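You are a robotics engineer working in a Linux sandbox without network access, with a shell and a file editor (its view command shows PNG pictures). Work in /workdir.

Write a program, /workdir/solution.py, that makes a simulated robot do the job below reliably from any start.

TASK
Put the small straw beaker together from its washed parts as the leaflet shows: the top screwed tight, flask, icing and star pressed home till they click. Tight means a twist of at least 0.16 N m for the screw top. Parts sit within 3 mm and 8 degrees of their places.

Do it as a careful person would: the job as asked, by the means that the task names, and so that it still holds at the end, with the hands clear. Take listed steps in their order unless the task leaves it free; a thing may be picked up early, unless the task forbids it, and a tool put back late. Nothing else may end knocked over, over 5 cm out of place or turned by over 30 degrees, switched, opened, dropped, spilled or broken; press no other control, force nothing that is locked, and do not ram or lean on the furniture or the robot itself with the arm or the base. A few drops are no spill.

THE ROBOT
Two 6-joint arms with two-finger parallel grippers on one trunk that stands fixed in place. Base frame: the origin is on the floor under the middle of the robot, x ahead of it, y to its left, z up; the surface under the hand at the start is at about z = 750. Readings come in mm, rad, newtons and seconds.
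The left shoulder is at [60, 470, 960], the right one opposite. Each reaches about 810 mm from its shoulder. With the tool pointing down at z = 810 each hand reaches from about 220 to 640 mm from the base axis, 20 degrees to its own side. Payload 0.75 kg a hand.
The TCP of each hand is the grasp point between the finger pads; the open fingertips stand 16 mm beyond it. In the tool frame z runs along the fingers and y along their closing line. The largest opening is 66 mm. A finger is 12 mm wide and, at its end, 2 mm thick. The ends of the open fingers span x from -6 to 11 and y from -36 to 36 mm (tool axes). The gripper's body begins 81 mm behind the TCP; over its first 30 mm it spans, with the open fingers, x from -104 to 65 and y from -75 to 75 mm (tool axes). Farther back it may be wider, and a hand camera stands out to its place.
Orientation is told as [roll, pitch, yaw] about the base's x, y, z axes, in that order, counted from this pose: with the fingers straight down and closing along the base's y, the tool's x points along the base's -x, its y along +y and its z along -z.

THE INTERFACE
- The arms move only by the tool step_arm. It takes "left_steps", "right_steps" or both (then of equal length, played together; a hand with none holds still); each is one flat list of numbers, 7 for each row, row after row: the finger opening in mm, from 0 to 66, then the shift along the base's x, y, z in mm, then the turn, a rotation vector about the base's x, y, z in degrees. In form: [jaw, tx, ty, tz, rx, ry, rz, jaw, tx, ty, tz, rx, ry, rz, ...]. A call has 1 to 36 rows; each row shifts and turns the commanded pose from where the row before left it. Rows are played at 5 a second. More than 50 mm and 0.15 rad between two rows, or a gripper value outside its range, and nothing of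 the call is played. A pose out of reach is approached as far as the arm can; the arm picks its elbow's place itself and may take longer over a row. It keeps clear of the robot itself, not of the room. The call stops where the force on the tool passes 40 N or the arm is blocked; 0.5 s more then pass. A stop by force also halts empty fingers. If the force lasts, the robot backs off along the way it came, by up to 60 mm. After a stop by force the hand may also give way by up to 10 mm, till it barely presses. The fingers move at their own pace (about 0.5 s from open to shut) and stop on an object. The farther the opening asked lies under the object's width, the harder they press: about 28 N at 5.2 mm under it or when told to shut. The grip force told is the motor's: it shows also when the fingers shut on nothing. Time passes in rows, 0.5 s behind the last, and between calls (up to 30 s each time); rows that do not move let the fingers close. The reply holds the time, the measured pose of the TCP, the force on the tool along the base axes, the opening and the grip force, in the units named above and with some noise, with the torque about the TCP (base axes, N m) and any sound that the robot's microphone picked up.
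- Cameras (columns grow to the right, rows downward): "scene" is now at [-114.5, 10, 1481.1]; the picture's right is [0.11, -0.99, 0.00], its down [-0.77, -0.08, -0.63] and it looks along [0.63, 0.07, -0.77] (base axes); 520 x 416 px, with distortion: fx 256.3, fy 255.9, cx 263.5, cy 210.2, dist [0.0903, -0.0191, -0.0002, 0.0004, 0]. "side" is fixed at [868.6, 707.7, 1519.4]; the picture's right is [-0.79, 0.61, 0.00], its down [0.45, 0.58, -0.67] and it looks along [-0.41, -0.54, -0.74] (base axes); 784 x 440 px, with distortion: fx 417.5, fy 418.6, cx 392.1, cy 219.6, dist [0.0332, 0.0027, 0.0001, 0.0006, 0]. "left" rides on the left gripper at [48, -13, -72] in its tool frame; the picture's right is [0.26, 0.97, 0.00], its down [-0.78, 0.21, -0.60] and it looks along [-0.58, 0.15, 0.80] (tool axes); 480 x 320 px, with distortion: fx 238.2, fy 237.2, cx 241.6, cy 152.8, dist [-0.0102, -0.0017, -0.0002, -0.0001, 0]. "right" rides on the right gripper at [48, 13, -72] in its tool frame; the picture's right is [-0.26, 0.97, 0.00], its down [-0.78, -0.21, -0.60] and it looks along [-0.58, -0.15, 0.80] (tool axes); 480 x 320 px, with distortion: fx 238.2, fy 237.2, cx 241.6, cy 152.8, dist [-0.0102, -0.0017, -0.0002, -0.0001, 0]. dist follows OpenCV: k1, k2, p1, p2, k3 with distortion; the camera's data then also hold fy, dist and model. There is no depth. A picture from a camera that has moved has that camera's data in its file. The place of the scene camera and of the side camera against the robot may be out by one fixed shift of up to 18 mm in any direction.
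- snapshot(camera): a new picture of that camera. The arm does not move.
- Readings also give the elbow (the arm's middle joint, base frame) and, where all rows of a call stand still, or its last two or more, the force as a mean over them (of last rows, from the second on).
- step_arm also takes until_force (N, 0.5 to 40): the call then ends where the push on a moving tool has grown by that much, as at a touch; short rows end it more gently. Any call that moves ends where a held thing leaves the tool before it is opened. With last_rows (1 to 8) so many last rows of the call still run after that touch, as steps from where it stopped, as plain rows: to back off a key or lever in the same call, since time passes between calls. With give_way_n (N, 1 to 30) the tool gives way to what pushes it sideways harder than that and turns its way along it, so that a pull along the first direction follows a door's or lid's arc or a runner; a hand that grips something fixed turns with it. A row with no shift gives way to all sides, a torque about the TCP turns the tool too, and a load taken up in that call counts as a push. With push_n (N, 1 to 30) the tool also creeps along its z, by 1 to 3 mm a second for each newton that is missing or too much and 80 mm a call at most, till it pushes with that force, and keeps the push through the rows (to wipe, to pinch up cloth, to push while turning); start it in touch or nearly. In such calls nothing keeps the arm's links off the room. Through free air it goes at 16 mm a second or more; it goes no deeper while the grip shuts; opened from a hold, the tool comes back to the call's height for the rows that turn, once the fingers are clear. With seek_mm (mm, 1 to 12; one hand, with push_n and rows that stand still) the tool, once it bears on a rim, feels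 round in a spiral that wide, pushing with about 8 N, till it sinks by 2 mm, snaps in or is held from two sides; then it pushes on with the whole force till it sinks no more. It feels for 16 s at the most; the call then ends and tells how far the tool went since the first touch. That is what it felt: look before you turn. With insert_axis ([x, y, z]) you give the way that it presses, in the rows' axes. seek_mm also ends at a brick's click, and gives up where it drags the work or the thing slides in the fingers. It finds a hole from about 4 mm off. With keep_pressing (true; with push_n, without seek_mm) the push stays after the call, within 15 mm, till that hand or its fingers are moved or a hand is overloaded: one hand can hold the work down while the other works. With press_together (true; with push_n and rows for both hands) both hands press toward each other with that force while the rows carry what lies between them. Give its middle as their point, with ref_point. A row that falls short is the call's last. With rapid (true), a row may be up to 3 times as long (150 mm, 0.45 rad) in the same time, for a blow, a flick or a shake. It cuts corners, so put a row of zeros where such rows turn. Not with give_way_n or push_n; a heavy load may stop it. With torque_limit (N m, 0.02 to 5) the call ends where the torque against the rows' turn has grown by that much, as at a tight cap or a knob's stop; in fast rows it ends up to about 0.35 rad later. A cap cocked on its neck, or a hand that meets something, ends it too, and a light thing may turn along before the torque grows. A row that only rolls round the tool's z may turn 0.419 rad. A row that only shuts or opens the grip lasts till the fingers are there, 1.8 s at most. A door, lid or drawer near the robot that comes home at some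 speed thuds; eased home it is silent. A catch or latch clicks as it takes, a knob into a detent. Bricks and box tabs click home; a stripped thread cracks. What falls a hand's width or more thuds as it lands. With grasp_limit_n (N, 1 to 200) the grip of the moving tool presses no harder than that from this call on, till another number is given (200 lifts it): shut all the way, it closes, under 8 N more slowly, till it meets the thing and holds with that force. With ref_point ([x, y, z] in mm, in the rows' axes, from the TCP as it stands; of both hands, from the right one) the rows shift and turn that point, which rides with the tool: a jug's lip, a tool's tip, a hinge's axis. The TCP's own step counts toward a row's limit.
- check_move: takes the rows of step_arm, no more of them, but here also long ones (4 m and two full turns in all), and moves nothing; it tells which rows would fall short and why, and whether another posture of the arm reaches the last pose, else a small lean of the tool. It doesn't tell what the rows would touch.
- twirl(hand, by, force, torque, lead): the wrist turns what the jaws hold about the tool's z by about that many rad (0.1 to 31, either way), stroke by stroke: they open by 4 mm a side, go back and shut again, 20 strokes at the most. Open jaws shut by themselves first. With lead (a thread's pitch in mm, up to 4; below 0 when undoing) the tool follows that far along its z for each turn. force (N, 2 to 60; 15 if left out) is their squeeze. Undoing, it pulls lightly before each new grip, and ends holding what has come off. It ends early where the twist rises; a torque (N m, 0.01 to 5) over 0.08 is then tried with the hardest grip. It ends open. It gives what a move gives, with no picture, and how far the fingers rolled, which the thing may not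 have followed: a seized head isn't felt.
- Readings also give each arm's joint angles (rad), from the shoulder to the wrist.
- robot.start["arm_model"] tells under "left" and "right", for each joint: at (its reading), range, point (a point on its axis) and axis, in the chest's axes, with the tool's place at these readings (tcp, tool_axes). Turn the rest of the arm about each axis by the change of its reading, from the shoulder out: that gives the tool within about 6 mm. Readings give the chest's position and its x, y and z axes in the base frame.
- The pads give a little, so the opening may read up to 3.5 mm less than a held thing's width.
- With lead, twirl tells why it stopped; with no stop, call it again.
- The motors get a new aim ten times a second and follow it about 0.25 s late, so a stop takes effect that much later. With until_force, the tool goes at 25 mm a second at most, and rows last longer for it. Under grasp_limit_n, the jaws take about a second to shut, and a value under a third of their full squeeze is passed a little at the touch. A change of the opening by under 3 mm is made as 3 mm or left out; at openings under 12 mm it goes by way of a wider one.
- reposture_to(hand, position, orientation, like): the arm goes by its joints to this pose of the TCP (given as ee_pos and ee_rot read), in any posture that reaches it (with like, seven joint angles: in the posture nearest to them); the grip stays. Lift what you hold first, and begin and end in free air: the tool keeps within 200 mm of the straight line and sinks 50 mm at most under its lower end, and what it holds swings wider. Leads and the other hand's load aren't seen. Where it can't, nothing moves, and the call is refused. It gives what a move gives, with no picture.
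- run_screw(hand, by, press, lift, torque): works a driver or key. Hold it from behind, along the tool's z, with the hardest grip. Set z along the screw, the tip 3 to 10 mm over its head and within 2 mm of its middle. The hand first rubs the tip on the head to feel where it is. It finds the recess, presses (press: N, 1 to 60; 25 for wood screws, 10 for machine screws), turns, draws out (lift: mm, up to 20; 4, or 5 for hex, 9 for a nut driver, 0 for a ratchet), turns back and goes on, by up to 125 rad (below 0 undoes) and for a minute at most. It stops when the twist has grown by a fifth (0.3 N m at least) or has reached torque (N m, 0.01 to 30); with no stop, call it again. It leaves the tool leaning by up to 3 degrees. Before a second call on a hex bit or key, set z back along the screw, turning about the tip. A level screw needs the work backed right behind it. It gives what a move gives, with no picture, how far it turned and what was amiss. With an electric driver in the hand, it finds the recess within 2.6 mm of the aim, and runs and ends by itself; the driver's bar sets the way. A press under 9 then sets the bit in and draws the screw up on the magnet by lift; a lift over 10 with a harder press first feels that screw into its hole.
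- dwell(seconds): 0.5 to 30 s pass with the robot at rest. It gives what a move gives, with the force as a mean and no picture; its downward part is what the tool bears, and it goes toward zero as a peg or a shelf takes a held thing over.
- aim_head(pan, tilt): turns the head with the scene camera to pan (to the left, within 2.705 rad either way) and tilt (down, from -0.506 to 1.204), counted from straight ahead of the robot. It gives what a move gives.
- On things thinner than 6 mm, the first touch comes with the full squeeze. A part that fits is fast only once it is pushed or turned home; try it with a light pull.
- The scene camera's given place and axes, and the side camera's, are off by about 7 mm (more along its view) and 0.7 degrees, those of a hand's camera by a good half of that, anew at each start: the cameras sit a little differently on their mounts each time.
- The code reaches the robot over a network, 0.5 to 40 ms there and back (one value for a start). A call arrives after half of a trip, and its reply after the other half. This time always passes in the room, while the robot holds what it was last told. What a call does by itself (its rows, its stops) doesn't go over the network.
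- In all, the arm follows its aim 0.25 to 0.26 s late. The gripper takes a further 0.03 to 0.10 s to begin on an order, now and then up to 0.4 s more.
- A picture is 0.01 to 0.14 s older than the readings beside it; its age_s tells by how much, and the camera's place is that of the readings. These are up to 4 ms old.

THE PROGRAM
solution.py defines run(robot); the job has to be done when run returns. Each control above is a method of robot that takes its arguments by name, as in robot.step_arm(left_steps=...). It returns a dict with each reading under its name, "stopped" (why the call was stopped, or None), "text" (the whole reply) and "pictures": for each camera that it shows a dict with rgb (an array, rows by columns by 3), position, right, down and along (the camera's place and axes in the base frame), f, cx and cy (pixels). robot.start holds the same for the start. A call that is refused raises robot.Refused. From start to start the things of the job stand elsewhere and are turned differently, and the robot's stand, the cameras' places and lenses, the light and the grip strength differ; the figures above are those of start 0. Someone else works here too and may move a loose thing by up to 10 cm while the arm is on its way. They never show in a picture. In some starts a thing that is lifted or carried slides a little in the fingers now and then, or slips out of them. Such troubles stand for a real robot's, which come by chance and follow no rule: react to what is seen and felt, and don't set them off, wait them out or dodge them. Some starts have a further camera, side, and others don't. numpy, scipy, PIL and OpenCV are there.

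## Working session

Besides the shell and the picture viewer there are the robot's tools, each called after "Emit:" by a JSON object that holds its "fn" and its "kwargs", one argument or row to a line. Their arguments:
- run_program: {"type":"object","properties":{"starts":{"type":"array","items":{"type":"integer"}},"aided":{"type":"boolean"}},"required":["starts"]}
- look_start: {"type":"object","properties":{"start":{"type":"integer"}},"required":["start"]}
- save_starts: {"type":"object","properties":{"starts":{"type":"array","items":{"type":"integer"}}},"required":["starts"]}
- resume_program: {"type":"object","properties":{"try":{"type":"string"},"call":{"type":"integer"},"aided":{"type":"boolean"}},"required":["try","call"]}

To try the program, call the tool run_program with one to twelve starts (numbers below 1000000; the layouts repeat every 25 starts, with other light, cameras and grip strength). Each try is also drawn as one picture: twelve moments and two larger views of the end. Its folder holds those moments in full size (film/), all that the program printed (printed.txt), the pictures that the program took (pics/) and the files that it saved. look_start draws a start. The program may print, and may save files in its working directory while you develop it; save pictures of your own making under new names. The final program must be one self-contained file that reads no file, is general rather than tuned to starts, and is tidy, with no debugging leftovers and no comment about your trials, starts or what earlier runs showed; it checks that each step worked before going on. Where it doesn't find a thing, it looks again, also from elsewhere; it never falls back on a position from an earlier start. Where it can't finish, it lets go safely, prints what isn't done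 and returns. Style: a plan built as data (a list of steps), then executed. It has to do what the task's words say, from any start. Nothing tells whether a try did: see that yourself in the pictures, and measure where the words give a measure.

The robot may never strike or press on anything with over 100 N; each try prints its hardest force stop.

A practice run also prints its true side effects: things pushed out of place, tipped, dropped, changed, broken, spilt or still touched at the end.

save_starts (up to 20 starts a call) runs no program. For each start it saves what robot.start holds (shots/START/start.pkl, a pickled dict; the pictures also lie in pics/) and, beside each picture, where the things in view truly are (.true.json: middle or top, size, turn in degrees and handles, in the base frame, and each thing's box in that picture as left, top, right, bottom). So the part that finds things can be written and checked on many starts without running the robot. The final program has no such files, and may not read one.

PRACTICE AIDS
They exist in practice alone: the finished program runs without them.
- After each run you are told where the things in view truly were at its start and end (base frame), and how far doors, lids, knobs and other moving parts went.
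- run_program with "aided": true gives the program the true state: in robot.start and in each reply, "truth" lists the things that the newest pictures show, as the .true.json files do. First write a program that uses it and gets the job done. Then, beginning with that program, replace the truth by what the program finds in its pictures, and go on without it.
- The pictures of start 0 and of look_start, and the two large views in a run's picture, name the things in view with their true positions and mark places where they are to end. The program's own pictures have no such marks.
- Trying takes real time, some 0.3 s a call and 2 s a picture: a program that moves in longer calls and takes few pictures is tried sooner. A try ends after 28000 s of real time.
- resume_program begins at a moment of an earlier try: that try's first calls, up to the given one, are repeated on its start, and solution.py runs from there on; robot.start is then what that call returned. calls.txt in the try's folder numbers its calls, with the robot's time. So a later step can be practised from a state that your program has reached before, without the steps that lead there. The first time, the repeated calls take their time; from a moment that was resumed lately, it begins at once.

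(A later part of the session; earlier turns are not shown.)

```bash
cd /workdir; sed -n 1,380p src/g_job.py
```

```text
# ---------------------------------------------------------------- the plan


@dataclass
class Step:
    """A part goes down onto another one, or onto the table.

    gate is its height over that one where the two meet, within how well it has to be aimed there, seat
    where it ends, slides how far over the seat the fingers leave it. in_line parts point along the collar's handles.
    """
    part: str
    onto: str = None
    gate: float = 0.0
    within: float = 0.45
    seat: float = 0.0
    slides: float = 0.0
    finish: str = None
    in_line: bool = False


PLAN = [
    Step("boot"),
    Step("flask", "boot", gate=35.3, within=0.8, seat=5, finish="click"),
    Step("band", "flask", gate=108, seat=30.3, slides=70),
    Step("collar", "flask", gate=133, seat=109.5),
    Step("sieve", "flask", gate=134, within=0.6, seat=38.8),
    Step("seal", "sieve", gate=101, seat=97.6, slides=2.5, finish="square"),
    Step("top", "seal", gate=4.8, within=0.6, seat=-18.4, slides=6, finish="screw"),
    Step("straw", "top", gate=39, seat=-67.5),
    Step("loop", "top", gate=39, seat=27.4, in_line=True),
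    Step("icing", "straw", gate=125, seat=100, finish="click"),
    Step("star", "straw", gate=139, seat=119, finish="click", in_line=True),
]
ATTEMPTS = 7


# ---------------------------------------------------------------- the table and what is on it

SURVEY = {  # x, y, z of the hand, and the heading and lean of its fingers in degrees
    "left": [(360, 140, 980, -60, 30), (240, 220, 1020, -20, 0), (470, 220, 980, 40, 30), (510, 300, 1020, 60, 0),
             (510, 540, 1020, -60, 0), (240, 620, 1020, -20, 0)],
    "right": [(280, -60, 1020, 80, 0), (440, -140, 1020, -40, 0), (480, -140, 980, 40, 30), (510, -300, 1020, 60, 0),
              (240, -460, 980, 80, 30), (300, -360, 990, -10, 15)]}
STANDING = (6, 6, 1.0, 0.7 * DEG, 0.7 * DEG, 0.1 * DEG)
SEATED = (0.6, 0.6, 0.4, 0.2 * DEG, 0.2 * DEG, 4 * DEG)
FRESH = (3, 3, 4, 3 * DEG, 3 * DEG, 6 * DEG)
LESS_SURE = (7, 7, 7, 3, 3, 3)


def around(point, radius):
    return np.maximum(point[:2] - radius, WHOLE_TABLE[0]), np.minimum(point[:2] + radius, WHOLE_TABLE[1])


def steadied(body, before):
    """The body's pose; a round one is spun back about its axis to how it was taken to lie before."""
    pose = body.pose
    if body.part.symmetry:
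        return pose
    return frame(pose[:3, 3], swing(before[:3, 2], pose[:3, 2]) @ before[:3, :3])


class Bench:
    """Knows where the things are, looks at them and gets the arms about between them."""

    def __init__(self, robot):
        self.rig = Rig(robot)
        self.arms = list(self.rig.arms.values())
        self.things, self.last_seen, self.built = {}, {}, {}
        self.rounds = itertools.count()

    def other(self, arm):
        return self.rig.arms[OTHER[arm.hand]]

    def free_arms(self):
        return [arm for arm in self.arms if arm.held is None and not arm.steadying]

    def clouds(self, *without):
        return [apply(body.pose, body.part.cloud) for name, body in self.things.items() if name not in without]

    def lose(self, name):
        self.last_seen[name] = self.things.pop(name).pose

    def park(self, arm):
        self.travel(arm, PARKED[arm.hand])

    def make_way(self, arm, *goals):
        """Parks the other arm if it is near any of the arm's goals."""
        other = self.other(arm)
        room = Room([other.cloud()])
        if other in self.free_arms() and min(room.gap(arm, goal, OPEN, arm.load) for goal in goals) < 18:
            self.park(other)

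    def travel(self, arm, goal):
        if strain(goal) == np.inf:
            raise Setback(f"the {arm.hand} arm cannot reach there")
        other, parking = self.other(arm), goal is PARKED[arm.hand]
        if not parking:
            self.make_way(arm, goal)
        path = arm.route(goal, Room([*self.clouds(), other.cloud()]))
        if path is None and other in self.free_arms() and not parking:
            self.park(other)
            path = arm.route(goal, Room([*self.clouds(), other.cloud()]))
        if path is None:
            raise Setback(f"the {arm.hand} arm finds no free way")
        arm.follow([joints - sag(joints) for joints in path], pace=40 if arm.held is None else 30, rest=2)

    def look_round(self):
        """Views of the whole table; each further round takes them from somewhat different places."""
        varied = next(self.rounds)
        views, random = [], np.random.default_rng(varied)
        for arm in self.free_arms():
            arm.jaw = OPEN
            for station in SURVEY[arm.hand]:
                for attempt in range(30):
                    x, y, z, yaw, lean = station + random.normal(size=5) * [40, 40, 15, 35, 8] * (varied + attempt > 0)
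                    joints = arm.solve(frame((x, y, z), tool_rotation(yaw * DEG, lean * DEG)))
                    if strain(joints) < np.inf and z > 960 and Room(self.clouds()).gap(arm, joints, OPEN) > 24:
                        self.travel(arm, joints)
                        views.append(self.rig.view(arm.hand))
                        break
        return views

    def look_at(self, arm, point, elevation, distances=(180, 220, 270, 330), keep_clear=()):
        """Two views of a point, from different sides."""
        views, arm.jaw = [], OPEN
        if self.other(arm) in self.free_arms() and np.linalg.norm(self.other(arm).pose[:3, 3] - point) < 220:
            self.park(self.other(arm))
        room = Room([*self.clouds(), self.other(arm).cloud(), *keep_clear])
        for joints in two_vantages(arm, point, room, elevation, distances):
            self.travel(arm, joints)
            views.append(self.rig.view(arm.hand))
            views[-1].spread *= LESS_SURE
        return views

    def glance(self, arm):
        """A view from each hand as it stands; the given one's is the surer."""
        views = [self.rig.view(each.hand) for each in (arm, self.other(arm))]
        views[1].spread *= LESS_SURE
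        return views

    def nearest_free_arm(self, point):
        return min(self.free_arms(), key=lambda arm: np.linalg.norm(SHOULDER[arm.hand] - point))

    def survey(self):
        """Looks over the whole table, finds the things and calibrates the arms on them."""
        for arm in self.arms:
            arm.settle()
        views = []
        for _ in range(3):
            views += self.look_round()
            self.things = find_things(views)
            if len(self.things) == len(PARTS):
                break

    def identify(self, views, name, area):
        """Looks for a loose or racked part in the views, and notes where it is."""
        racked = name in ON_BOARD and "board" in self.things and locate_racked(views, name, self.things)
        body = racked or locate(views, PARTS[name], self.things, area)
        if body:
            self.things[name] = body
        return body

    def look_for(self, name):
        """Looks for a part round where it was last, and then all over the table; tells whether it was found."""
        views = []
        if name in self.last_seen:
            point = apply(self.last_seen[name], PARTS[name].mesh.centre) * [1, 1, 0] + (TABLE + 20) * Z
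            views = self.look_at(self.nearest_free_arm(point), point, 60, (280, 330, 380))
            if views and self.identify(views, name, around(point, 190)):
                return True
        for _ in range(2):
            views += self.look_round()
            if self.identify(views, name, WHOLE_TABLE):
                return True
        return False

    def measure(self, views, bodies):
        matches = refine(views, bodies, [*self.things.values(), *(arm.held for arm in self.arms if arm.held)])
        sketch(self, views, matches, bodies)  #dbg
        return matches

    def measure_beaker(self, views, *fresh):
        """Measures the beaker as a whole, with parts just put on it and whatever the hands hold.

        Gives the share of the outline that was borne out for the beaker, for its latest part and for each of the others.
        """
        before = self.things["boot"].pose
        boot = Body(PARTS["boot"], frame(before[:3, 3] * [1, 1, 0] + TABLE * Z), STANDING)
        stand = inverse(frame(before[:3, 3], swing(Z, before[:3, 2])))
        for name in fresh:
            self.things[name] = Body(PARTS[name], stand @ self.things[name].pose, FRESH, base=boot)
        for name, height in self.built.items():
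            seat = frame(height * Z, turn(heading(self.things[name].pose[:, 0]) * Z))
            self.things[name] = Body(PARTS[name], seat, SEATED, base=boot)
        self.things["boot"] = boot
        for arm in self.arms:
            arm.held = arm.held and arm.held.anew(HELD)
        beaker = [self.things[name] for name in self.built]
        others = [*(arm.held for arm in self.arms if arm.held), *(self.things[name] for name in fresh)]
        matches = self.measure(views, [*others, *beaker])
        return {"beaker": support(matches, *beaker or others),
                **{body.part.name: support(matches, body) for body in [*beaker[-1:], *others]}}

    def find_beaker(self):
        """Looks for the beaker round where it stood."""
        before = self.things["boot"].pose
        views = self.look_at(self.nearest_free_arm(before[:3, 3]), before[:3, 3] + 50 * Z, 35, (280, 330, 380))
        if self.measure_beaker(views)["beaker"] > 0.55:
            return
        loose = {name: body for name, body in self.things.items() if name not in self.built}
        boot = locate(views, PARTS["boot"], loose, around(before[:3, 3], 150))
        if boot is None:
            raise Setback("the beaker is not seen standing")
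        tried = []
        for yaw in range(0, 360, 15) if "collar" in self.built else [0]:
            moved = frame(boot.pose[:3, 3], turn(yaw * DEG * Z)) @ frame(-before[:3, 3])
            beaker = {name: Body(PARTS[name], moved @ self.things[name].pose, LOOSE) for name in self.built}
            pointing = [body for body in beaker.values() if body.part.symmetry >= np.pi]
            matches = [match(view, body, list(beaker.values()), 6) for view in views for body in pointing]
            tried.append((sum(m.weights.sum() for m in matches), beaker))
        self.things.update(max(tried, key=lambda entry: entry[0])[1])
        self.measure_beaker(views)

    def look_in_hand(self, arm):
        """Measures how the part sits in the fingers, where it may have swivelled, slid or given way."""
        view, held, pad = self.rig.view(arm.hand), arm.held, arm.hold.grip.pad
        squashes = {held.x[6], 0.08, 0.16, 0.24} if held.part.soft else {0}
        best = (-1, None)
        for swivel, slide in sorted(itertools.product(range(-36, 37, 12), (0, 5, -4)), key=lambda at: abs(at[0]) + 2 * abs(at[1])):
            moved = frame(pad + slide * Z, turn(swivel * DEG * Y)) @ frame(-pad) @ held.pose
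            for squash in squashes:
                guess = Body(held.part, moved, HELD, arm.hand, squash)
                best = max(best, (support(refine([view], [guess], []), guess), guess), key=lambda pair: pair[0])
            if best[0] > 0.75:
                break
        arm.held = best[1].anew(HELD)
        if support(self.measure([view], [arm.held]), arm.held) < 0.3:
            arm.held = held
            if abs(arm.posture.width - arm.hold.grip.width) > 6 or arm.posture.width < 1:
                raise Slip(f"the {held.part.name} is not in the fingers", arm)

    def free_spots(self, name, room, xs, ys):
        """Points on the table with their distances from other things, where that is more than room."""
        spots = np.array([(x, y, TABLE) for x in range(*xs, 10) for y in range(*ys, 10)])
        gaps = cKDTree(Room(self.clouds(name)).points[:, :2]).query(spots[:, :2])[0]
        return spots[gaps > room], gaps[gaps > room]

    def building_spots(self):
        """Free spots that both hands reach, best first, as (cost, point)."""
        spots, gaps = self.free_spots("boot", 46, (300, 460), (-160, 220))
        reaches = np.sort([np.linalg.norm((spots - SHOULDER[hand])[:, :2], axis=1) for hand in HANDS], axis=0)
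        costs = (np.maximum(100 - gaps, 0) / 18) ** 2 + (np.maximum(reaches[1] - 530, 0) / 28) ** 2
        return [(costs[k], spots[k]) for k in np.argsort(costs) if reaches[0, k] < 550]

    def spare_poses(self, part):
        """The ways that a part can be laid down on a free spot to the left, in the middle or to the right."""
        spots, gaps = self.free_spots(part.name, part.mesh.radius + 15, (300, 560), (-300, 560))
        costs = [np.maximum(part.mesh.radius + 70 - gaps, 0) * 4 + np.linalg.norm(spots[:, :2] - (400, 280 * side), axis=1) / 2
                 for side in (1, 0, -1)]
        return [shifted(resting(part, tilt, yaw * DEG, 0), spots[cost.argmin()])
                for cost in costs if len(cost) for tilt in part.rests for yaw in range(0, 360, 30)]


# ---------------------------------------------------------------- handling the parts

HOVER = 16.0
HOPS = 6
TWIRL_HEIGHT = 28.0
STEADYING = [Grip(height, 52, 12, 40) for height in (80, 86)]
AWKWARD = 14.0


class Job(Bench):
    """Carries out the steps of the plan."""

    def __init__(self, robot):
        super().__init__(robot)
        self.tight, self.presses, self.setback = False, 0, None

    def places(self, step):
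        """The poses that the step's part may end in, with their costs, and how high it has to come in."""
        if step.onto is None:
            return [(cost, frame(spot, turn(yaw * DEG * Z))) for cost, spot in self.building_spots()[:3]
                    for yaw in range(0, 360, 20)], 40
        onto = self.things[step.onto].pose
        seat = apply(onto, step.gate * Z) + (step.seat + step.slides - step.gate) * Z
        peak = max(apply(self.things[name].pose, PARTS[name].mesh.vertices)[:, 2].max() for name in self.built)
        if step.part == "collar":
            yaws = [(abs(off) / 8, (line + off) * DEG) for line in (0, 180) for off in (0, -15, 15, -30, 30)]
        elif step.in_line:
            yaws = [(0, heading(self.things["collar"].pose[:, 0]) + flip) for flip in (0, np.pi)]
        else:
            yaws = [(0, yaw * DEG) for yaw in range(0, 360, 10)]
        return [(cost, frame(seat, turn(yaw * Z))) for cost, yaw in yaws], peak - seat[2] + HOVER

    def stopovers(self, name, places=None, rise=0):
        """Poses on the table from which a part can be taken again, to one of the places if given, with what that costs."""
        part, others = PARTS[name], self.clouds(name)
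        placing = placer(part, places, rise, others) if places else lambda arm, hold: (0, None)
        moves = [(best_grasp(self.arms, Body(part, pose), part.grips, others, placing), pose) for pose in self.spare_poses(part)]
        return [(move.cost, pose) for move, pose in moves if move]

    def shift(self, name, stopovers, *without):
        """The best grasp that takes a part to one of the stopovers, or None."""
        body, others = self.things[name], self.clouds(name, *without)
        grips = [*body.part.grips, *body.part.shifting]
        move = best_grasp(self.arms, body, grips, others, placer(body.part, stopovers, 30, others), upright=0)
        return move and replace(move, stopovers=stopovers)

    def choose_move(self, step):
        """The grasp for the step's part: straight to its place or, failing a good one, to a better lie on the table.

        If there is neither, the grasp that takes a part out of its way.
        """
        body, others = self.things[step.part], self.clouds(step.part)
        places, rise = self.places(step)
        move = best_grasp(self.arms, body, body.part.grips, others, placer(body.part, places, rise, others))
        if move and move.cost < AWKWARD:
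            return move
        stopovers = self.stopovers(step.part, places, rise)
        detour = self.shift(step.part, stopovers)
        if detour or move:
            return detour if move is None or detour and detour.cost < move.cost - 2 else move
        later = [later.part for later in PLAN[PLAN.index(step) + 1:] if later.part in self.things]
        for name in sorted(later, key=lambda name: np.linalg.norm(self.things[name].centre - body.centre))[:3]:
            if self.shift(step.part, stopovers, name):
                away = [(cost, pose) for cost, pose in self.stopovers(name) if np.linalg.norm(pose[:3, 3] - body.centre) > 220]
                move = self.shift(name, away)
                if move:
                    return move
        self.lose(step.part)
        raise Setback(f"no hand can take the {step.part} to its place")

    def approach(self, step):
        """Brings a hand before the part to be taken next and measures it there; gives the move and the pose to shut in."""
        for _ in range(4):
            move = self.choose_move(step)
            arm, name = move.arm, move.part.name
            before = self.things[name].pose
            tool = before @ inverse(move.hold.pose)
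            note(f"pick {name} {arm.hand} cost {move.cost:.1f} direct {not move.stopovers} lean {move.hold.lean} open {move.opening} tool z {tool[:3, 2].round(2)} q {np.degrees(arm.solve(tool)).round()}")  #dbg
            self.make_way(arm, arm.solve(tool))
            arm.jaw = OPEN
            self.travel(arm, arm.solve(backed_off(tool, 60)))
            views, seen = [self.rig.view(arm.hand)], self.things[name].anew(LOOSE)
            if support(self.measure(views, [seen]), seen) > 0.55:
                self.things[name] = seen
            else:
                self.lose(name)
                seen = self.identify(views, name, around(seen.centre, 130))
            if seen:
                now = steadied(seen, before) @ inverse(move.hold.pose)
                if np.linalg.norm(now[:3, 3] - tool[:3, 3]) < 15 and np.linalg.norm(rotvec_of(now[:3, :3] @ tool[:3, :3].T)) < 0.25:
                    return move, now
            elif not self.look_for(name):
                break
        raise Setback(f"the {step.part} is not found where it was seen")

    def close_on(self, arm, tool, move):
        """Goes the last stretch to a grasp and shuts the fingers."""
        grip, way = move.hold.grip, way_in(tool)
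        arm.jaw = move.opening
        arm.glide(backed_off(tool, grip.depth + 14), way, grip.pad, within=0.9)
        if arm.glide(tool, way, grip.pad, within=1.2, pace=6) > 3:
            raise Setback("the fingers met something on their way")
        arm.set_jaw(0, grip.squeeze)
        note(f" shut {arm.posture.width} force {self.rig.reading[arm.hand + '_gripper_force']} at {arm.miss(tool, grip.pad, way)[:2]}")  #dbg
        if abs(arm.posture.width - grip.width) > 6 or arm.posture.width < 0.8:
            raise Setback("the fingers missed")

    def pinch(self, arm, tool, move):
        """Takes the seal by the top of its wall: the inner fingertip slides off the peg's edge into the gap."""
        pad = move.hold.grip.pad
        arm.jaw = 13
        arm.glide(shifted(tool, 4 * Z), -Z, pad, within=0.7)
        on_peg = arm.glide(shifted(tool, -4.7 * Z), -Z, pad, within=1, pace=2.5, feel=4)
        arm.set_jaw(5)
        for depth in (2, 1.5) if on_peg or self.things["seal"].centre[2] > TABLE + 16 else (1,):
```

```bash
cd /workdir; sed -n 380,740p src/g_job.py
```

```text
        for depth in (2, 1.5) if on_peg or self.things["seal"].centre[2] > TABLE + 16 else (1,):
            arm.nudge(pad, -depth * Z)
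        arm.set_jaw(0)
        note(f" pinched {arm.posture.width} at {arm.miss(tool, pad, -Z)[:2]}")  #dbg
        if not 1 < arm.posture.width < 6:
            raise Setback("the fingers missed")

    def pick(self, step):
        """Takes up the step's part, or one that is in its way; gives the move."""
        move, tool = self.approach(step)
        arm, part = move.arm, move.part
        (self.pinch if part.name == "seal" else self.close_on)(arm, tool, move)
        arm.held, arm.hold = Body(part, inverse(arm.pose) @ tool @ move.hold.pose, HELD, arm.hand), move.hold
        del self.things[part.name]
        self.lift(arm)
        self.rig.clicks = self.presses = 0
        self.look_in_hand(arm)
        return move

    def lift(self, arm):
        """Raises the held part straight up till it is off whatever it stands on or in."""
        own, others = apply(arm.held_pose, arm.held.part.cloud), Room(self.clouds()).points
        within = cKDTree(own[:, :2]).query(others[:, :2], distance_upper_bound=8)[0] < 8
        height = np.clip(others[within, 2].max(initial=0) - own[:, 2].min() + 9, 14, 130)
        arm.glide(shifted(arm.pose, height * Z), Z, arm.hold.grip.pad, within=4, pace=10, feel=18)
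        arm.follow([arm.raised(arm.aim, 30)], pace=15, rest=1)

    def choose_place(self, arm, places, rise):
        hold = Hold(arm.hold.grip, arm.held.pose)
        return best_place(arm, arm.held.part, hold, places, rise, Room(self.clouds()), -2)[1]

    def set_down(self, arm, places=()):
        """Puts what the hand holds on the table: in the best of the places, or else anywhere free."""
        place = self.choose_place(arm, places, 30)
        if place is None:
            place = self.choose_place(arm, [(0, pose) for pose in self.spare_poses(arm.held.part)], 30)
        if place is None:
            raise Setback(f"the {arm.held.part.name} cannot be laid down as it is held")
        self.travel(arm, arm.solve(shifted(place, 45 * Z) @ inverse(arm.held.pose)))
        self.look_in_hand(arm)
        arm.glide(shifted(place, -1.5 * Z) @ inverse(arm.held.pose), -Z, arm.hold.grip.pad, within=3, pace=12, feel=5)
        self.let_go(arm)

    def let_go(self, arm, slides=0.0):
        """Opens the fingers where the part is and backs away from it."""
        body = Body(arm.held.part, shifted(arm.held_pose, -slides * Z))
        self.things[body.part.name], arm.held = body, None
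        extras = (5,) if arm.hold.grip.corner else (5, 8, 14, 24)
        arm.set_jaw(best_opening(arm, arm.joints, arm.hold.grip.width, Room(self.clouds()), extras)[0])
        arm.back_away()

    def line_up(self, arm, step):
        """Measures the held part and the beaker together, from two sides with the free hand's camera."""
        onto = self.things[step.onto].pose
        lowered = arm.cloud() - (arm.held_pose[2, 3] - onto[2, 3] - step.seat - step.slides) * Z
        views = self.look_at(self.other(arm), apply(onto, step.gate * Z) + 8 * Z, 26, keep_clear=[lowered])
        views.append(self.rig.view(arm.hand))
        before, held = dict(self.things), arm.held
        seen = self.measure_beaker(views)
        if seen[step.part] < 0.55:
            arm.held = held
            self.look_in_hand(arm)
            seen = self.measure_beaker(views)
        if seen["beaker"] < 0.45:
            self.things = before
            self.find_beaker()
            raise Setback("the beaker was not where it had been")
        if seen[step.part] < 0.4:
            self.set_down(arm)
            raise Setback(f"the {step.part} could not be made out in the fingers")

    def work_down(self, arm, seated, enough):
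        """Lowers a part that is through its gate; where it catches, eases it up and tries a little to the side."""
        foot, aside = arm.held.pose[:3, 3], np.zeros(3)
        for hop in range(HOPS):
            left = arm.glide(shifted(seated, aside - Z), -Z, foot, within=2.5, pace=3.5, feel=3.5)
            peek(self, self.other(arm).hand, 'hop'); note(f" hop attempt {hop}: {left:.1f}")  #dbg
            if left < enough or hop == HOPS - 1:
                return
            aside = turn(2.4 * hop * Z) @ X
            arm.glide(shifted(seated, aside + (left + 1.5) * Z), Z, foot, within=0.9, pace=2)

    def insert(self, arm, step):
        """Brings the held part over the beaker and lowers it to its seat; gives the tool's pose for that."""
        places, rise = self.places(step)
        place = self.choose_place(arm, places, rise)
        if place is None:
            self.set_down(arm, self.stopovers(step.part, places, rise))
            raise Setback(f"the {step.part} sat too badly in the fingers")
        self.travel(arm, arm.solve(shifted(place, (rise + 14) * Z) @ inverse(arm.held.pose)))
        arm.glide(shifted(place, rise * Z) @ inverse(arm.held.pose), -Z, arm.held.pose[:3, 3], within=2)
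        for attempt in range(4):
            self.line_up(arm, step)
            places, rise = self.places(step)
            place = min((pose for _, pose in places), key=lambda pose: angle_between(pose[:3, 0], place[:3, 0]))
            if not step.in_line:
                place = frame(place[:3, 3], swing(arm.held_pose[:3, 2], Z) @ arm.held_pose[:3, :3])
            foot, travel = arm.held.pose[:3, 3], step.gate - step.seat - step.slides
            seated = place @ inverse(arm.held.pose)
            arm.glide(shifted(seated, (travel + 3) * Z), -Z, foot, within=step.within, pace=10)
            arm.glide(shifted(seated, max(travel - 4, 0) * Z), -Z, foot, within=0.7 if step.slides else 1.5, pace=2, feel=5)
            left = arm.miss(seated, foot, -Z)[0]
            note(f" {step.part} attempt {attempt}: {left:.1f} of {travel:.1f} left; {arm.miss(seated, foot, -Z)[1].round(1)}")  #dbg
            if left < max(travel - 2.5, 2):
                if travel > 8:
                    self.work_down(arm, seated, 6)
                return seated
            peek(self, self.other(arm).hand, 'in')  #dbg
            arm.glide(shifted(seated, (rise + 10) * Z), Z, foot, within=3, pace=8, feel=20)
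            arm.glide(shifted(seated, rise * Z), -Z, foot, within=2)
        self.set_down(arm)
        raise Setback(f"the {step.part} did not go onto the {step.onto}")

    def put_on(self, step):
        """Gets the step's part from wherever it is into its place, and lets go of it."""
        arm = next((arm for arm in self.arms if arm.held), None)
        if arm and arm.held.part.name != step.part:
            self.set_down(arm)
            raise Setback("another part was still in the hand")
        for _ in range(4):
            if not (arm and arm.held):
                move = self.pick(step)
                arm = move.arm
                if move.stopovers:
                    self.set_down(arm, move.stopovers)
        if arm.held is None:
            raise Setback(f"the {step.part} still lies badly")
        if step.onto is None:
            self.set_down(arm, self.places(step)[0])
            return self.inspect(step, [self.rig.view(arm.hand)])
        seated = self.insert(arm, step)
        if step.finish == "click":
            arm.press(seated, arm.held.pose[:3, 3], 26)
        self.let_go(arm, step.slides if step.finish != "screw" else 0)
        return self.inspect(step, self.glance(arm))

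    # ---- checking and finishing

    def misfit(self, step):
        """How far the part is over its seat and off its axis, and by how many degrees it leans and is turned."""
        own = self.things[step.part].pose
        onto = self.things[step.onto].pose if step.onto else frame(own[:3, 3] * [1, 1, 0] + TABLE * Z)
        pose = inverse(onto) @ own
        turned = wrap(heading(own[:, 0]) - heading(self.things["collar"].pose[:, 0]), np.pi) if step.in_line else 0
        return pose[2, 3] - step.seat, np.hypot(*pose[:2, 3]), angle_between(pose[:3, 2], Z) / DEG, abs(turned) / DEG

    def threaded(self, step):
        """Whether the part is on the beaker's axis, if perhaps not yet all the way down."""
        if step.part not in self.things:
            return False
        high, off, lean, turned = self.misfit(step)
        if step.onto is None:
            spots, own = self.building_spots(), self.things[step.part].pose[:3, 3]
            return lean < 5 and any(cost < spots[0][0] + 0.5 and np.linalg.norm(spot - own) < 14 for cost, spot in spots)
        return -4 < high < step.gate - step.seat + 2 and off < 4 and lean < 14 and (turned < 5 or self.rig.clicks > 0)

    def seated(self, step):
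        high, off, lean, _ = self.misfit(step)
        return self.threaded(step) and high < (1.3 if step.finish == "square" else 2.0) and off < 2.6 and lean < 5

    def inspect(self, step, views):
        """Measures where the step's part is on the beaker; looks closer and longer if it is not plainly seated."""
        before = dict(self.things)
        seen = self.measure_beaker(views, step.part)
        note(f"misfit {step.part} {np.round(self.misfit(step), 1)} support {seen[step.part]:.2f}")  #dbg
        if seen[step.part] < 0.55 or not (self.seated(step) or step.finish == "screw" and self.threaded(step)):
            self.things = before
            self.lose(step.part)
            if not self.find_on_beaker(step):
                raise Setback(f"the {step.part} is not seen on the beaker")

    def find_on_beaker(self, step):
        """Looks for a part at all heights over its seat; tells whether it was found."""
        before, part, tried = self.things, PARTS[step.part], []
        last = self.last_seen.get(step.part, np.eye(4))
        seat = frame(apply(before[step.onto].pose, step.seat * Z) if step.onto else last[:3, 3], turn(heading(last[:, 0]) * Z))
        heights = np.arange(0, step.gate - step.seat + 6, 8)
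        point = apply(seat, part.mesh.vertices[:, 2].max() * Z)
        views = self.look_at(self.nearest_free_arm(point), point, 26, keep_clear=[apply(seat, part.sparse + high * Z) for high in heights])
        for high in heights:
            self.things = {**before, step.part: Body(part, shifted(seat, high * Z))}
            tried.append((self.measure_beaker(views, step.part)[step.part], self.things))
            if tried[-1][0] > 0.7:
                break
        agreed, things = max(tried, key=lambda entry: entry[0])
        self.things = things; note(f"misfit {step.part} {np.round(self.misfit(step), 1)} closer look {agreed:.2f}")  #dbg
        self.things = things if agreed > 0.4 else before
        return agreed > 0.4

    def search(self, step):
        """Finds a lost part again: on the beaker first if it was lost over it, and else on the table first."""
        ways = [lambda: self.look_for(step.part), lambda: step.onto and self.find_on_beaker(step)]
        if step.onto and np.linalg.norm((self.last_seen.get(step.part, 0) - self.things[step.onto].pose)[:2, 3]) < 30:
            ways.reverse()
        if not any(way() for way in ways):
            raise Setback(f"the {step.part} is nowhere to be seen")

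    def press_home(self, step):
        """Presses the part down with the fingertips, set on it either side of its axis."""
        body = self.things[step.part]
        crown = body.part.crown
        move = best_grasp(self.arms, body, [crown], self.clouds(step.part))
        if move is None:
            raise Setback(f"no hand can press on the {step.part}")
        arm, upright = move.arm, frame(rotation=swing(body.pose[:3, 2], Z) @ body.pose[:3, :3])
        arm.jaw = OPEN
        self.travel(arm, arm.solve(shifted(body.pose @ inverse(move.hold.pose), 45 * Z)))
        self.measure_beaker(self.glance(arm), step.part)
        tool = shifted(upright, self.things[step.part].pose[:3, 3]) @ inverse(move.hold.pose)
        seated = shifted(tool, -(self.misfit(step)[0] + 3) * Z)
        arm.jaw = crown.width
        arm.glide(shifted(tool, 14 * Z), -Z, crown.pad, within=1)
        arm.glide(shifted(seated, -2 * Z), -Z, crown.pad, within=1.2, pace=5)
        arm.press(seated, crown.pad, 30 if step.finish == "click" else 5)
        self.presses += 1
        arm.glide(shifted(tool, 20 * Z), Z, crown.pad, within=3, pace=8, feel=20)
        arm.jaw = OPEN
        arm.follow([arm.raised(arm.aim, 35)], pace=15, rest=2)
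        return arm

    def square_up(self, step):
        """Shuts the fingers round the seal and the flange under it, one way and across, to centre the one on the other."""
        seat = apply(self.things[step.onto].pose, step.seat * Z)
        arm, first = min(itertools.product(self.arms, np.arange(0, 360, 15) * DEG), key=lambda way: sum(
            strain(way[0].solve(frame(seat + 40 * Z, tool_rotation(way[1] + across)))) for across in (0, np.pi / 2)))
        for yaw in (first, first + np.pi / 2):
            rotation = tool_rotation(yaw)
            arm.jaw = OPEN
            self.travel(arm, arm.solve(frame(seat + 55 * Z, rotation)))
            self.measure_beaker(self.glance(arm), step.part)
            seat = apply(self.things[step.onto].pose, step.seat * Z)
            tool = frame(seat - rotation @ [FINGER_MIDDLE, 0, FINGER_TIP - 3], rotation)
            arm.jaw = 54
            arm.glide(shifted(tool, 12 * Z), -Z, within=1.5)
            arm.glide(tool, -Z, within=1.2, pace=5)
            arm.set_jaw(0, 6)
            peek(self, OTHER[arm.hand], 'sq'); note(f"square {arm.posture.width}")  #dbg
            arm.set_jaw(54)
            arm.back_away()
        return arm

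    def screw(self, step):
        """One hand steadies the flask while the other, upright over the top, twirls it tight."""
        top, flask = self.things[step.part], self.things["flask"]
        options = []
        for turner in self.arms:
            tools = [frame(apply(top.pose, TWIRL_HEIGHT * Z), tool_rotation(yaw * DEG)) for yaw in range(0, 360, 10)]
            tool = min(tools, key=lambda tool: strain(turner.solve(tool)))
            if strain(turner.solve(shifted(tool, 50 * Z))) < np.inf:
                sweep = [turner.cloud(turner.solve(tool) + roll * np.eye(6)[5]) for roll in np.linspace(-3, 3, 9)]
                move = best_grasp([self.other(turner)], flask, STEADYING, [*self.clouds("flask"), *sweep])
                if move:
                    options.append((move.cost + strain(turner.solve(tool)), turner, tool, move))
        if not options:
            raise Setback("the hands cannot get at the top and the flask together")
        _, turner, tool, move = min(options, key=lambda option: option[0])
        holder = move.arm
        note(f"screw {turner.hand} holder cost {move.cost:.1f} z {(flask.pose @ inverse(move.hold.pose))[:3, 2].round(2)} open {move.opening}")  #dbg
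        turner.jaw = holder.jaw = OPEN
        self.travel(holder, holder.solve(backed_off(flask.pose @ inverse(move.hold.pose), 70)))
        holder.steadying = True
        self.travel(turner, turner.solve(shifted(tool, 50 * Z)))
        self.measure_beaker(self.glance(holder), step.part)
        self.close_on(holder, steadied(self.things["flask"], flask.pose) @ inverse(move.hold.pose), move)
        self.measure_beaker(self.glance(turner), step.part)
        tool = frame(apply(self.things[step.part].pose, TWIRL_HEIGHT * Z), tool[:3, :3])
        turner.glide(shifted(tool, 20 * Z), -Z, within=0.8)
        turner.glide(tool, -Z, within=0.8, pace=6)
        for _ in range(5):
            reply = self.rig.call("twirl", hand=turner.hand, by=6.0, force=20, torque=0.3, lead=3)
            note(f"twirled {reply['stopped']} w {turner.posture.width} {turner.miss(tool, np.zeros(3), -Z)} F {turner.force} {holder.force} q {np.degrees(turner.joints).round()} T {reply[turner.hand + '_wrist_torque']}")  #dbg
            self.tight = "rose to the torque" in f"{reply['stopped']} {reply['text']}"
            if self.tight or reply["stopped"]:
                break
        turner.aim = turner.joints
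        turner.set_jaw(OPEN)
        turner.back_away()
        turner.settle()
        holder.set_jaw(OPEN)
        holder.steadying = False
        holder.back_away()
        return turner

    def done(self, step):
        finished = {"click": self.rig.clicks > 0 or self.presses > 2, "screw": self.tight}
        return self.seated(step) and finished.get(step.finish, True)

    def carry_out(self, step):
        """One go at a step, from wherever its part is now; ends with the part checked in its place."""
        if not self.things:
            self.survey()
            save_state(self, "surveyed")  #dbg
        if step.part not in self.things and not any(arm.held for arm in self.arms):
            self.search(step)
        if not self.threaded(step):
            self.put_on(step)
        if self.threaded(step) and not self.done(step) and step.onto:
            arm = {"screw": self.screw, "square": self.square_up}.get(step.finish, self.press_home)(step)
            self.inspect(step, self.glance(arm))
        if not self.done(step):
            raise Setback(f"the {step.part} is not home")
        self.built[step.part] = self.built.get(step.onto, 0) + step.seat

    def recover(self, setback):
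        """Gets the hands out of whatever they were in the middle of."""
        for arm in self.arms:
            arm.steadying = False
            if arm.held and (isinstance(setback, Slip) and setback.arm is arm or arm.posture.width < 0.8):
                self.last_seen[arm.held.part.name] = arm.held_pose
                arm.held = None
        for arm in sorted(self.arms, key=lambda arm: arm.pose[2, 2]):
            if Room(self.clouds()).gap(arm, arm.joints, arm.posture.width, arm.load) < 15:
                if arm.held:
                    self.lift(arm)
                else:
                    arm.set_jaw(min(arm.posture.width + 12, OPEN))
                    arm.back_away()
            arm.settle()

    def achieve(self, step):
        """Takes the step, again if need be; tells whether it was done."""
        for _ in range(ATTEMPTS):
            try:
                if self.setback:
                    setback, self.setback = self.setback, None
                    self.recover(setback)
                self.carry_out(step)
                return True
            except Setback as setback:
                print(f"{step.part}: {setback}")
                note(f"SETBACK {step.part}: {setback}"); save_state(self, f"setback{DBG['calls']}")  #dbg
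                self.setback = setback
        return False

    def withdraw(self):
        """Lays down whatever is still held and takes the hands away."""
        for arm in self.arms:
            try:
                if arm.held:
                    self.set_down(arm)
                arm.jaw = arm.jaw if arm.held else OPEN
                self.park(arm)
            except Setback as setback:
                print(f"the {arm.hand} hand stays where it is: {setback}")


def run(robot):
    job = Job(robot)
    for step in PLAN:
        if not job.achieve(step):
            break
    job.withdraw()
    missing = [step.part for step in PLAN if step.part not in job.built]
    print("Not done: " + ", ".join(missing) if missing else "The beaker is put together.")
```

```bash
cd /workdir; cat dev/build.py dev/hooks.py dev/run_dev.py dev/off.py dev/core.py dev/k.sh dev/m.sh dev/ed.py; cat dev/x_sieve.py | head -60
```

```text
import sys,glob,re
src=''.join(open(f).read() for f in sorted(glob.glob('/workdir/src/*.py')))
if sys.argv[1:2]==['final']:
    src=''.join(l for l in src.splitlines(True) if '#dbg' not in l)
else:
    stop=sys.argv[1] if len(sys.argv)>1 else 'None'; res=repr('/workdir/runs/'+sys.argv[2]) if len(sys.argv)>2 and sys.argv[2]!='-' else 'None'
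    src+=open('/workdir/dev/hooks.py').read()+f'STOP={stop}\nRESUME={res}\n'+open('/workdir/dev/run_dev.py').read()
    if len(sys.argv)>3: src+=open(sys.argv[3]).read()
open('/workdir/solution.py','w').write(src); compile(src,'s','exec'); print(len(src.splitlines()),'lines')
if len(sys.argv)>2 and sys.argv[2]!='-':
    import pickle; print('resume at call',pickle.load(open('/workdir/runs/'+sys.argv[2],'rb')).get('calls'))


# ---------------------------------------------------------------- development hooks
import pickle, time, os, traceback
NAMES=dict(boot='boot',band='band',collar='collar',sieve='sieve',seal='seal',straw='straw',loop='loop',flask='flask',top='screw top',icing='icing',star='star',board='board',leaflet='leaflet')
DBG=dict(t=0,views=[],truth={},n=0,notes=None,calls=0,cpu=time.process_time(),t0=time.time())
def note(text):
    if DBG['notes'] is None: DBG['notes']=open('notes.txt','w')
    DBG['notes'].write(f"{DBG['t']:.0f} {text}\n"); DBG['notes'].flush()
def take_truth(reply):
    for t in reply.get('truth') or []:
        for n in NAMES:
            if NAMES[n] in t['name']: DBG['truth'][n]=t
def log_reply(reply,rig=None,args={}):
    for h,a in rig.arms.items():
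        if h+'_steps' in args:
            with open('joints.pkl','ab') as f: pickle.dump((h,reply['t'],a.aim,a.posture.pose,a.joints,a.force,reply[h+'_wrist_torque'],len(args[h+'_steps'])//7),f)
    DBG['t']=reply['t']; DBG['calls']+=1; take_truth(reply)
    for line in reply['text'].split('\n'):
        if not line.startswith(('t:','left_','right_','left joints al','right joints al','chest','head ','stops so')) and line.strip(): note('  >> '+line[:300])
def log_view(rig,hand,reply):
    take_truth(reply); DBG['calls']+=reply is not rig.robot.start
    P=dict(reply['pictures'][hand]); P['rgb']=cv2.imencode('.png',P['rgb'])[1]
    with open('views.pkl','ab') as f: pickle.dump((hand,P,{k:v for k,v in rig.reading.items() if k not in('pictures','truth')},dict(DBG['truth'])),f)
    DBG['n']+=1
def home_of(n,t):
    c=np.array(t['centre']); yaw=t['yaw']*DEG; R=turn(yaw*Z)
    if n=='leaflet': return frame([*(c-96.5*R[:,1])[:2],750],R)
    if n=='board': return frame([c[0],c[1],750],R)
    if n=='flask' and t['tilt']>45: R=R@turn(np.pi/2*Y)
    else: R=R@turn(t['tilt']*DEG*X)
    return frame(c-R@PARTS[n].mesh.centre,R)
def overlay(view,matches,s=2):
    im=cv2.resize((255*np.clip(view.rgb/255,0,1)**.75).astype(np.uint8)[:,:,::-1],None,fx=s,fy=s,interpolation=cv2.INTER_CUBIC)
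    for m in matches:
        if m.view is not view or not len(m.points): continue
        px=view.project(apply(view.sees(m.body),m.points)); r=m.misses()
        for p,w,e,o in zip(px,m.weights,r,m.outer):
            c=((0,255,0) if o else (255,255,0)) if abs(e)<1 and w>.25 else (0,0,255)
            cv2.circle(im,tuple(((p+.5)*s*8-4).astype(int)),7,c,-1,cv2.LINE_AA,3)
    return im
def describe(job,b):
    P=job.rig.arms[b.hand].pose@b.pose if b.hand else b.pose; t=DBG['truth'].get(b.part.name)
    return f"{b.part.name} at {P[:3,3].round(1)} tilt {angle_between(P[:3,2],Z)/DEG:.1f} d {b.x[:3].round(1)} {(b.x[3:6]/DEG).round(1)} sq {b.x[6]:.2f}"+(f" true-est {(t['centre']-apply(P,b.part.mesh.centre)).round(1)} tilt {t['tilt']}" if t else '')
def sketch(job,views,matches,bodies):
    for k,v in enumerate(views): cv2.imwrite(f"m{DBG['n']:03d}_{k}_{bodies[0].part.name}.jpg",overlay(v,matches))
    for b in [b for b in bodies if b.part.name not in list(job.built)[1:-1]]: note(f"  m{DBG['n']:03d} {support(matches,b):.2f} {describe(job,b)}")
    if len(bodies)>2: note('  parts '+' '.join(f"{b.part.name} {support(matches,b):.2f} {b.x[:3].round(1)}" for b in bodies if b.part.name in list(job.built)[1:]))
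def peek(job,hand,tag):
    v=job.rig.view(hand); cv2.imwrite(f"m{DBG['n']:03d}_{tag}.jpg",overlay(v,[]))
    note('  truth '+'; '.join(f"{n} {t['centre']} {t['tilt']}° {t['foot_top_z']}" for n,t in DBG['truth'].items() if n in list(job.built)[-1:]+[a.held.part.name for a in job.arms if a.held]))
def save_state(job,name):
    S=dict(calls=DBG['calls'],clicks=job.rig.clicks,tight=job.tight,last_seen=job.last_seen,built=dict(job.built),things={n:b.pose for n,b in job.things.items()},arms=[(a.calibration.x.copy(),a.calibration.told_mount,a.aim,a.jaw) for a in job.arms],truth=dict(DBG['truth']),held=[a.held and (a.held.part.name,a.held.pose,a.held.x[6],[*a.held.part.grips,*a.held.part.shifting].index(a.hold.grip)) for a in job.arms],reading={k:v for k,v in job.rig.reading.items() if k not in('pictures','truth')})
    pickle.dump(S,open(f'state_{name}.pkl','wb')); note(f"== {name} call {DBG['calls']} cpu {time.process_time()-DBG['cpu']:.0f} real {time.time()-DBG['t0']:.0f}")
def load_job(robot,path):
    S=pickle.load(open(path,'rb')); job=Job.__new__(Job); rig=job.rig=Rig.__new__(Rig); rig.robot,rig.reading,rig.clicks=robot,robot.start,S.get('clicks',0); job.rounds=itertools.count(); job.tight,job.presses,job.setback,job.last_seen=S.get('tight',False),0,None,S.get('last_seen',{})
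    if 'left_ee_pos' not in rig.reading: rig.reading=robot.dwell(seconds=.5)
    rig.arms={h:Arm(rig,h) for h in HANDS}; job.arms=list(rig.arms.values())
    for a,(x,m,aim,jaw) in zip(job.arms,S['arms']): a.calibration.x[:]=x; a.calibration.told_mount=m; a.aim=aim; a.jaw=jaw; a.slack=np.zeros(6)
    DBG['calls']=S.get('calls',0); job.built={}
    for st in PLAN[:len(S['built'])]: job.built[st.part]=job.built.get(st.onto,0)+st.seat
    pass; job.things={n:Body(PARTS[n],P) for n,P in S['things'].items()}; DBG['truth']=S['truth']
    for a,h in zip(job.arms,S.get('held',())):
        if h: a.held=Body(PARTS[h[0]],h[1],HELD,a.hand,h[2]); a.hold=Hold([*PARTS[h[0]].grips,*PARTS[h[0]].shifting][h[3]],h[1])
    return job

def run(robot):
    try:
        if RESUME: job=load_job(robot,RESUME)
        else: job=Job(robot)
        for step in PLAN[len(job.built):STOP]:
            save_state(job,step.part)
            if not job.achieve(step): break
        save_state(job,'end')
        if STOP is None: job.withdraw()
        print('built',len(job.built),'t',DBG['t'])
    except Exception:
        note(traceback.format_exc()); save_state(job,'fail'); print(traceback.format_exc()[-400:])
from core import *
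exec(open('/workdir/dev/hooks.py').read())
def note(t): print(t)
class R: pass
def offline(run,name):
    import glob
    d=sorted(glob.glob(f'/workdir/runs/{run}*'))[-1]
    S=pickle.load(open(f'{d}/state_{name}.pkl','rb')); r=R(); r.start=S.get('reading') or load_views(os.path.basename(d))[-1][2]; r.Refused=Exception
    return load_job(r,f'{d}/state_{name}.pkl')
import os,glob
os.environ.setdefault('OMP_NUM_THREADS','1'); os.environ.setdefault('OPENBLAS_NUM_THREADS','1')
for _f in sorted(glob.glob('/workdir/src/*.py')): exec(compile(open(_f).read(),_f,'exec'))
import pickle
np.set_printoptions(precision=2,suppress=True,linewidth=170)
def posture_of(o,h): return Posture(frame(o[h+'_ee_pos'],Rotation.from_euler('xyz',o[h+'_ee_rot']).as_matrix()@TOOL_DOWN),np.delete(o[h+'_joint angles'],2),o[h+'_width'])
def views_of(L,cals,first=None):
    V=[];prev=first
    for tag,o in L:
        if 'left_ee_pos' in o: prev=o
        for h,P in o['pictures'].items():
            if h in HANDS:
                v=View(h,P,{k:posture_of(prev,k) for k in HANDS},cals); v.tag=tag; v.raw=P['rgb']; v.truth=o.get('truth'); V.append(v)
    for h in HANDS:
        G=[inverse(v.postures[h].pose)@v.told for v in V if v.hand==h]
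        if G: cals[h].told_mount=frame(np.mean(G,0)[:3,3],Rotation.from_matrix(np.mean(G,0)[:3,:3]).as_matrix())
    return V
def draw(view,matches,s=3,crop=None,gamma=.75):
    im=cv2.resize((255*np.clip(view.rgb/255,0,1)**gamma).astype(np.uint8)[:,:,::-1],None,fx=s,fy=s,interpolation=cv2.INTER_CUBIC)
    for m in matches:
        if m.view is not view or not len(m.points): continue
        px=view.project(apply(view.sees(m.body),m.points)); r=m.misses()
        for p,f,w,e,o in zip(px,m.found,m.weights,r,m.outer):
            c=((0,255,0) if o else (255,255,0)) if abs(e)<1 and w>.15 else (0,0,255)
            cv2.circle(im,tuple(((p+.5)*s*8-4).astype(int)),8,c,-1,cv2.LINE_AA,3)
    if crop is not None:
        x,y,w,h=crop; x=int(np.clip(x-w/2,0,view.width-w)); y=int(np.clip(y-h/2,0,view.height-h)); im=im[y*s:(y+h)*s,x*s:(x+w)*s]
    return im
def load_views(d):
    L=[]
    with open(f'/workdir/runs/{d}/views.pkl','rb') as f:
        while True:
            try: L.append(pickle.load(f))
            except EOFError: return L
def load_state(d,name):
    S=pickle.load(open(f'/workdir/runs/{d}/state_{name}.pkl','rb')); cals={h:Calibration(h) for h in HANDS}
    for h,a in zip(HANDS,S['arms']): cals[h].x[:]=a[0]; cals[h].told_mount=a[1]
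    return S,cals
def view_of(rec,cals):
    h,P,o,t=rec; P=dict(P); P['rgb']=cv2.imdecode(P['rgb'],1); v=View(h,P,{k:posture_of(o,k) for k in HANDS},cals); v.truth=t; v.reading=o; return v
def load_all(p):
    L=[]
    with open(p,'rb') as f:
        while True:
            try: L.append(pickle.load(f))
            except EOFError: return L
#!/bin/bash
# usage: k.sh run-pattern [from] [to]   key lines
d=$(ls -d /workdir/runs/${1:-0}* | tail -1); echo $d; grep -E "^[0-9]+ (pick|SETBACK|misfit|screw|square|twirled|== [a-z]+ |Trace| [a-z]+ attempt| shut| pinched|  >> (heard|stopped))" $d/notes.txt | awk -v t=${2:-0} -v u=${3:-99999} '$1>=t && $1<=u' | sed 's/np.float64//g; s/array//g; s/  */ /g; s/ direct True//; s/ tool z.*//; s/ force [0-9.]* at.*//; s/ at ((.*//; s/ w [0-9.]* ((.*//; s/stopped in row.*hand): //; s/; the commanded.*//; s/ cpu [0-9]*//' | sed -E 's/([0-9]\.[0-9][0-9])[0-9]+/\1/g; s/^[0-9]+ (shut|pinched|misfit|>>|[a-z]+ attempt|twirled|square)/\1/' | cut -c1-110 | awk '{ if ($2=="==" || $2=="SETBACK") printf "\n%s", $0; else printf " | %s", $0 } END {print ""}'
#!/bin/bash
# usage: m.sh cols scale [glob] [run pattern]
d=$(ls -d /workdir/runs/${4:-0}* | tail -1); rm -f /workdir/view/a.png; python /workdir/dev/mont.py /workdir/view/a.png $1 $2 $(eval ls $d/${3:-m*}.jpg)
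def sub(f,a,b,n=1):
    f='/workdir/'+f; s=open(f).read(); assert a in s,(f,a); open(f,'w').write(s.replace(a,b) if n==0 else s.replace(a,b,n))

def run(robot):
  try:
    job=load_job(robot,RESUME); step=PLAN[len(job.built)]
    arm=job.pick(step).arm; seated=job.insert(arm,step); foot=arm.held.pose[:3,3]
    for k in range(5):
        arm.glide(shifted(seated,88*Z),Z,foot,within=1.5,pace=6,feel=12); peek(job,job.other(arm).hand,'up'); note(f"== up{k}")
        job.work_down(arm,seated,6)
    arm.glide(shifted(seated,22*Z),Z,foot,within=1.5,pace=6,feel=12); peek(job,job.other(arm).hand,'up'); note("== release")
    job.let_go(arm,22); job.inspect(step,job.glance(arm))
    if not job.done(step): job.achieve(step)
    job.built[step.part]=job.built[step.onto]+step.seat; save_state(job,'seal')
    step=PLAN[len(job.built)]; job.achieve(step)
    arm=job.square_up(step); job.inspect(step,job.glance(arm))
  except Exception: note(traceback.format_exc()); print(traceback.format_exc()[-400:])
```

```bash
cd /workdir/runs; for d in 035* 038* 040* 041*; do echo $d $(stat -c %y $d/notes.txt | cut -c1-19) birth $(stat -c %w $d/notes.txt | cut -c1-19) $(grep -E "^[0-9]+ == " $d/notes.txt | tail -1); done; grep -H " pinched" 03*/notes.txt 04*/notes.txt | sed 's/np.float64//g; s/array//g' | cut -c1-150
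```

```text
035_start101 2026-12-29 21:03:46 birth 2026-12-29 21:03:46 40 == end call 26 cpu 2
035_start102 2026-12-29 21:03:48 birth 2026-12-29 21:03:48 40 == end call 26 cpu 2
035_start103 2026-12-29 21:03:45 birth 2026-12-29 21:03:45 42 == end call 26 cpu 2
038_start101 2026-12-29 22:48:18 birth 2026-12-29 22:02:11 1104 == end call 737 cpu 875
038_start102 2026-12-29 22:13:08 birth 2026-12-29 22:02:11 298 == end call 79 cpu 457
038_start104 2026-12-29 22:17:59 birth 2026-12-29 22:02:13 843 == end call 562 cpu 112
040_start102 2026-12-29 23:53:58 birth 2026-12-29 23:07:25 1463 == end call 1304 cpu 238 real 2794
040_start103 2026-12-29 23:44:06 birth 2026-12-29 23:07:22 1164 == end call 958 cpu 225 real 2205
040_start105 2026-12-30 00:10:16 birth 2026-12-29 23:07:26 1876 == end call 1556 cpu 356 real 3772
040_start123 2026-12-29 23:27:40 birth 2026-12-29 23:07:25 722 == end call 621 cpu 91 real 1197
041_start123 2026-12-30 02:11:58 birth 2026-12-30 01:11:24 1808 == setback1755 call 1755 cpu 79 real 4000
038_start101/notes.txt:462  pinched 2.5 at ((-6.70728952203217), ([ 0.04902974, -0.37520839,  0.        ]))
040_start102/notes.txt:870  pinched 2.0 at ((-3.7889718299069273), ([0.31985356, 0.76711302, 0.        ]))
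040_start103/notes.txt:612  pinched 2.2 at ((-7.135558608423253), ([-0.97393966, -0.52118932,  0.        ]))
040_start105/notes.txt:932  pinched 0.0 at ((-11.020138749065609), ([-3.00551143, -3.0865242 ,  0.        ]))
040_start105/notes.txt:970  pinched 3.2 at ((-5.033168727909583), ([-0.6568213 ,  0.55710911,  0.        ]))
040_start105/notes.txt:1046  pinched 2.7 at ((-5.447492121581945), ([-1.86316957, -1.7719836 ,  0.        ]))
041_start123/notes.txt:1132  pinched 2.3 at ((-7.822468434149187), ([-1.69429614, -3.39342037,  0.        ]))
```

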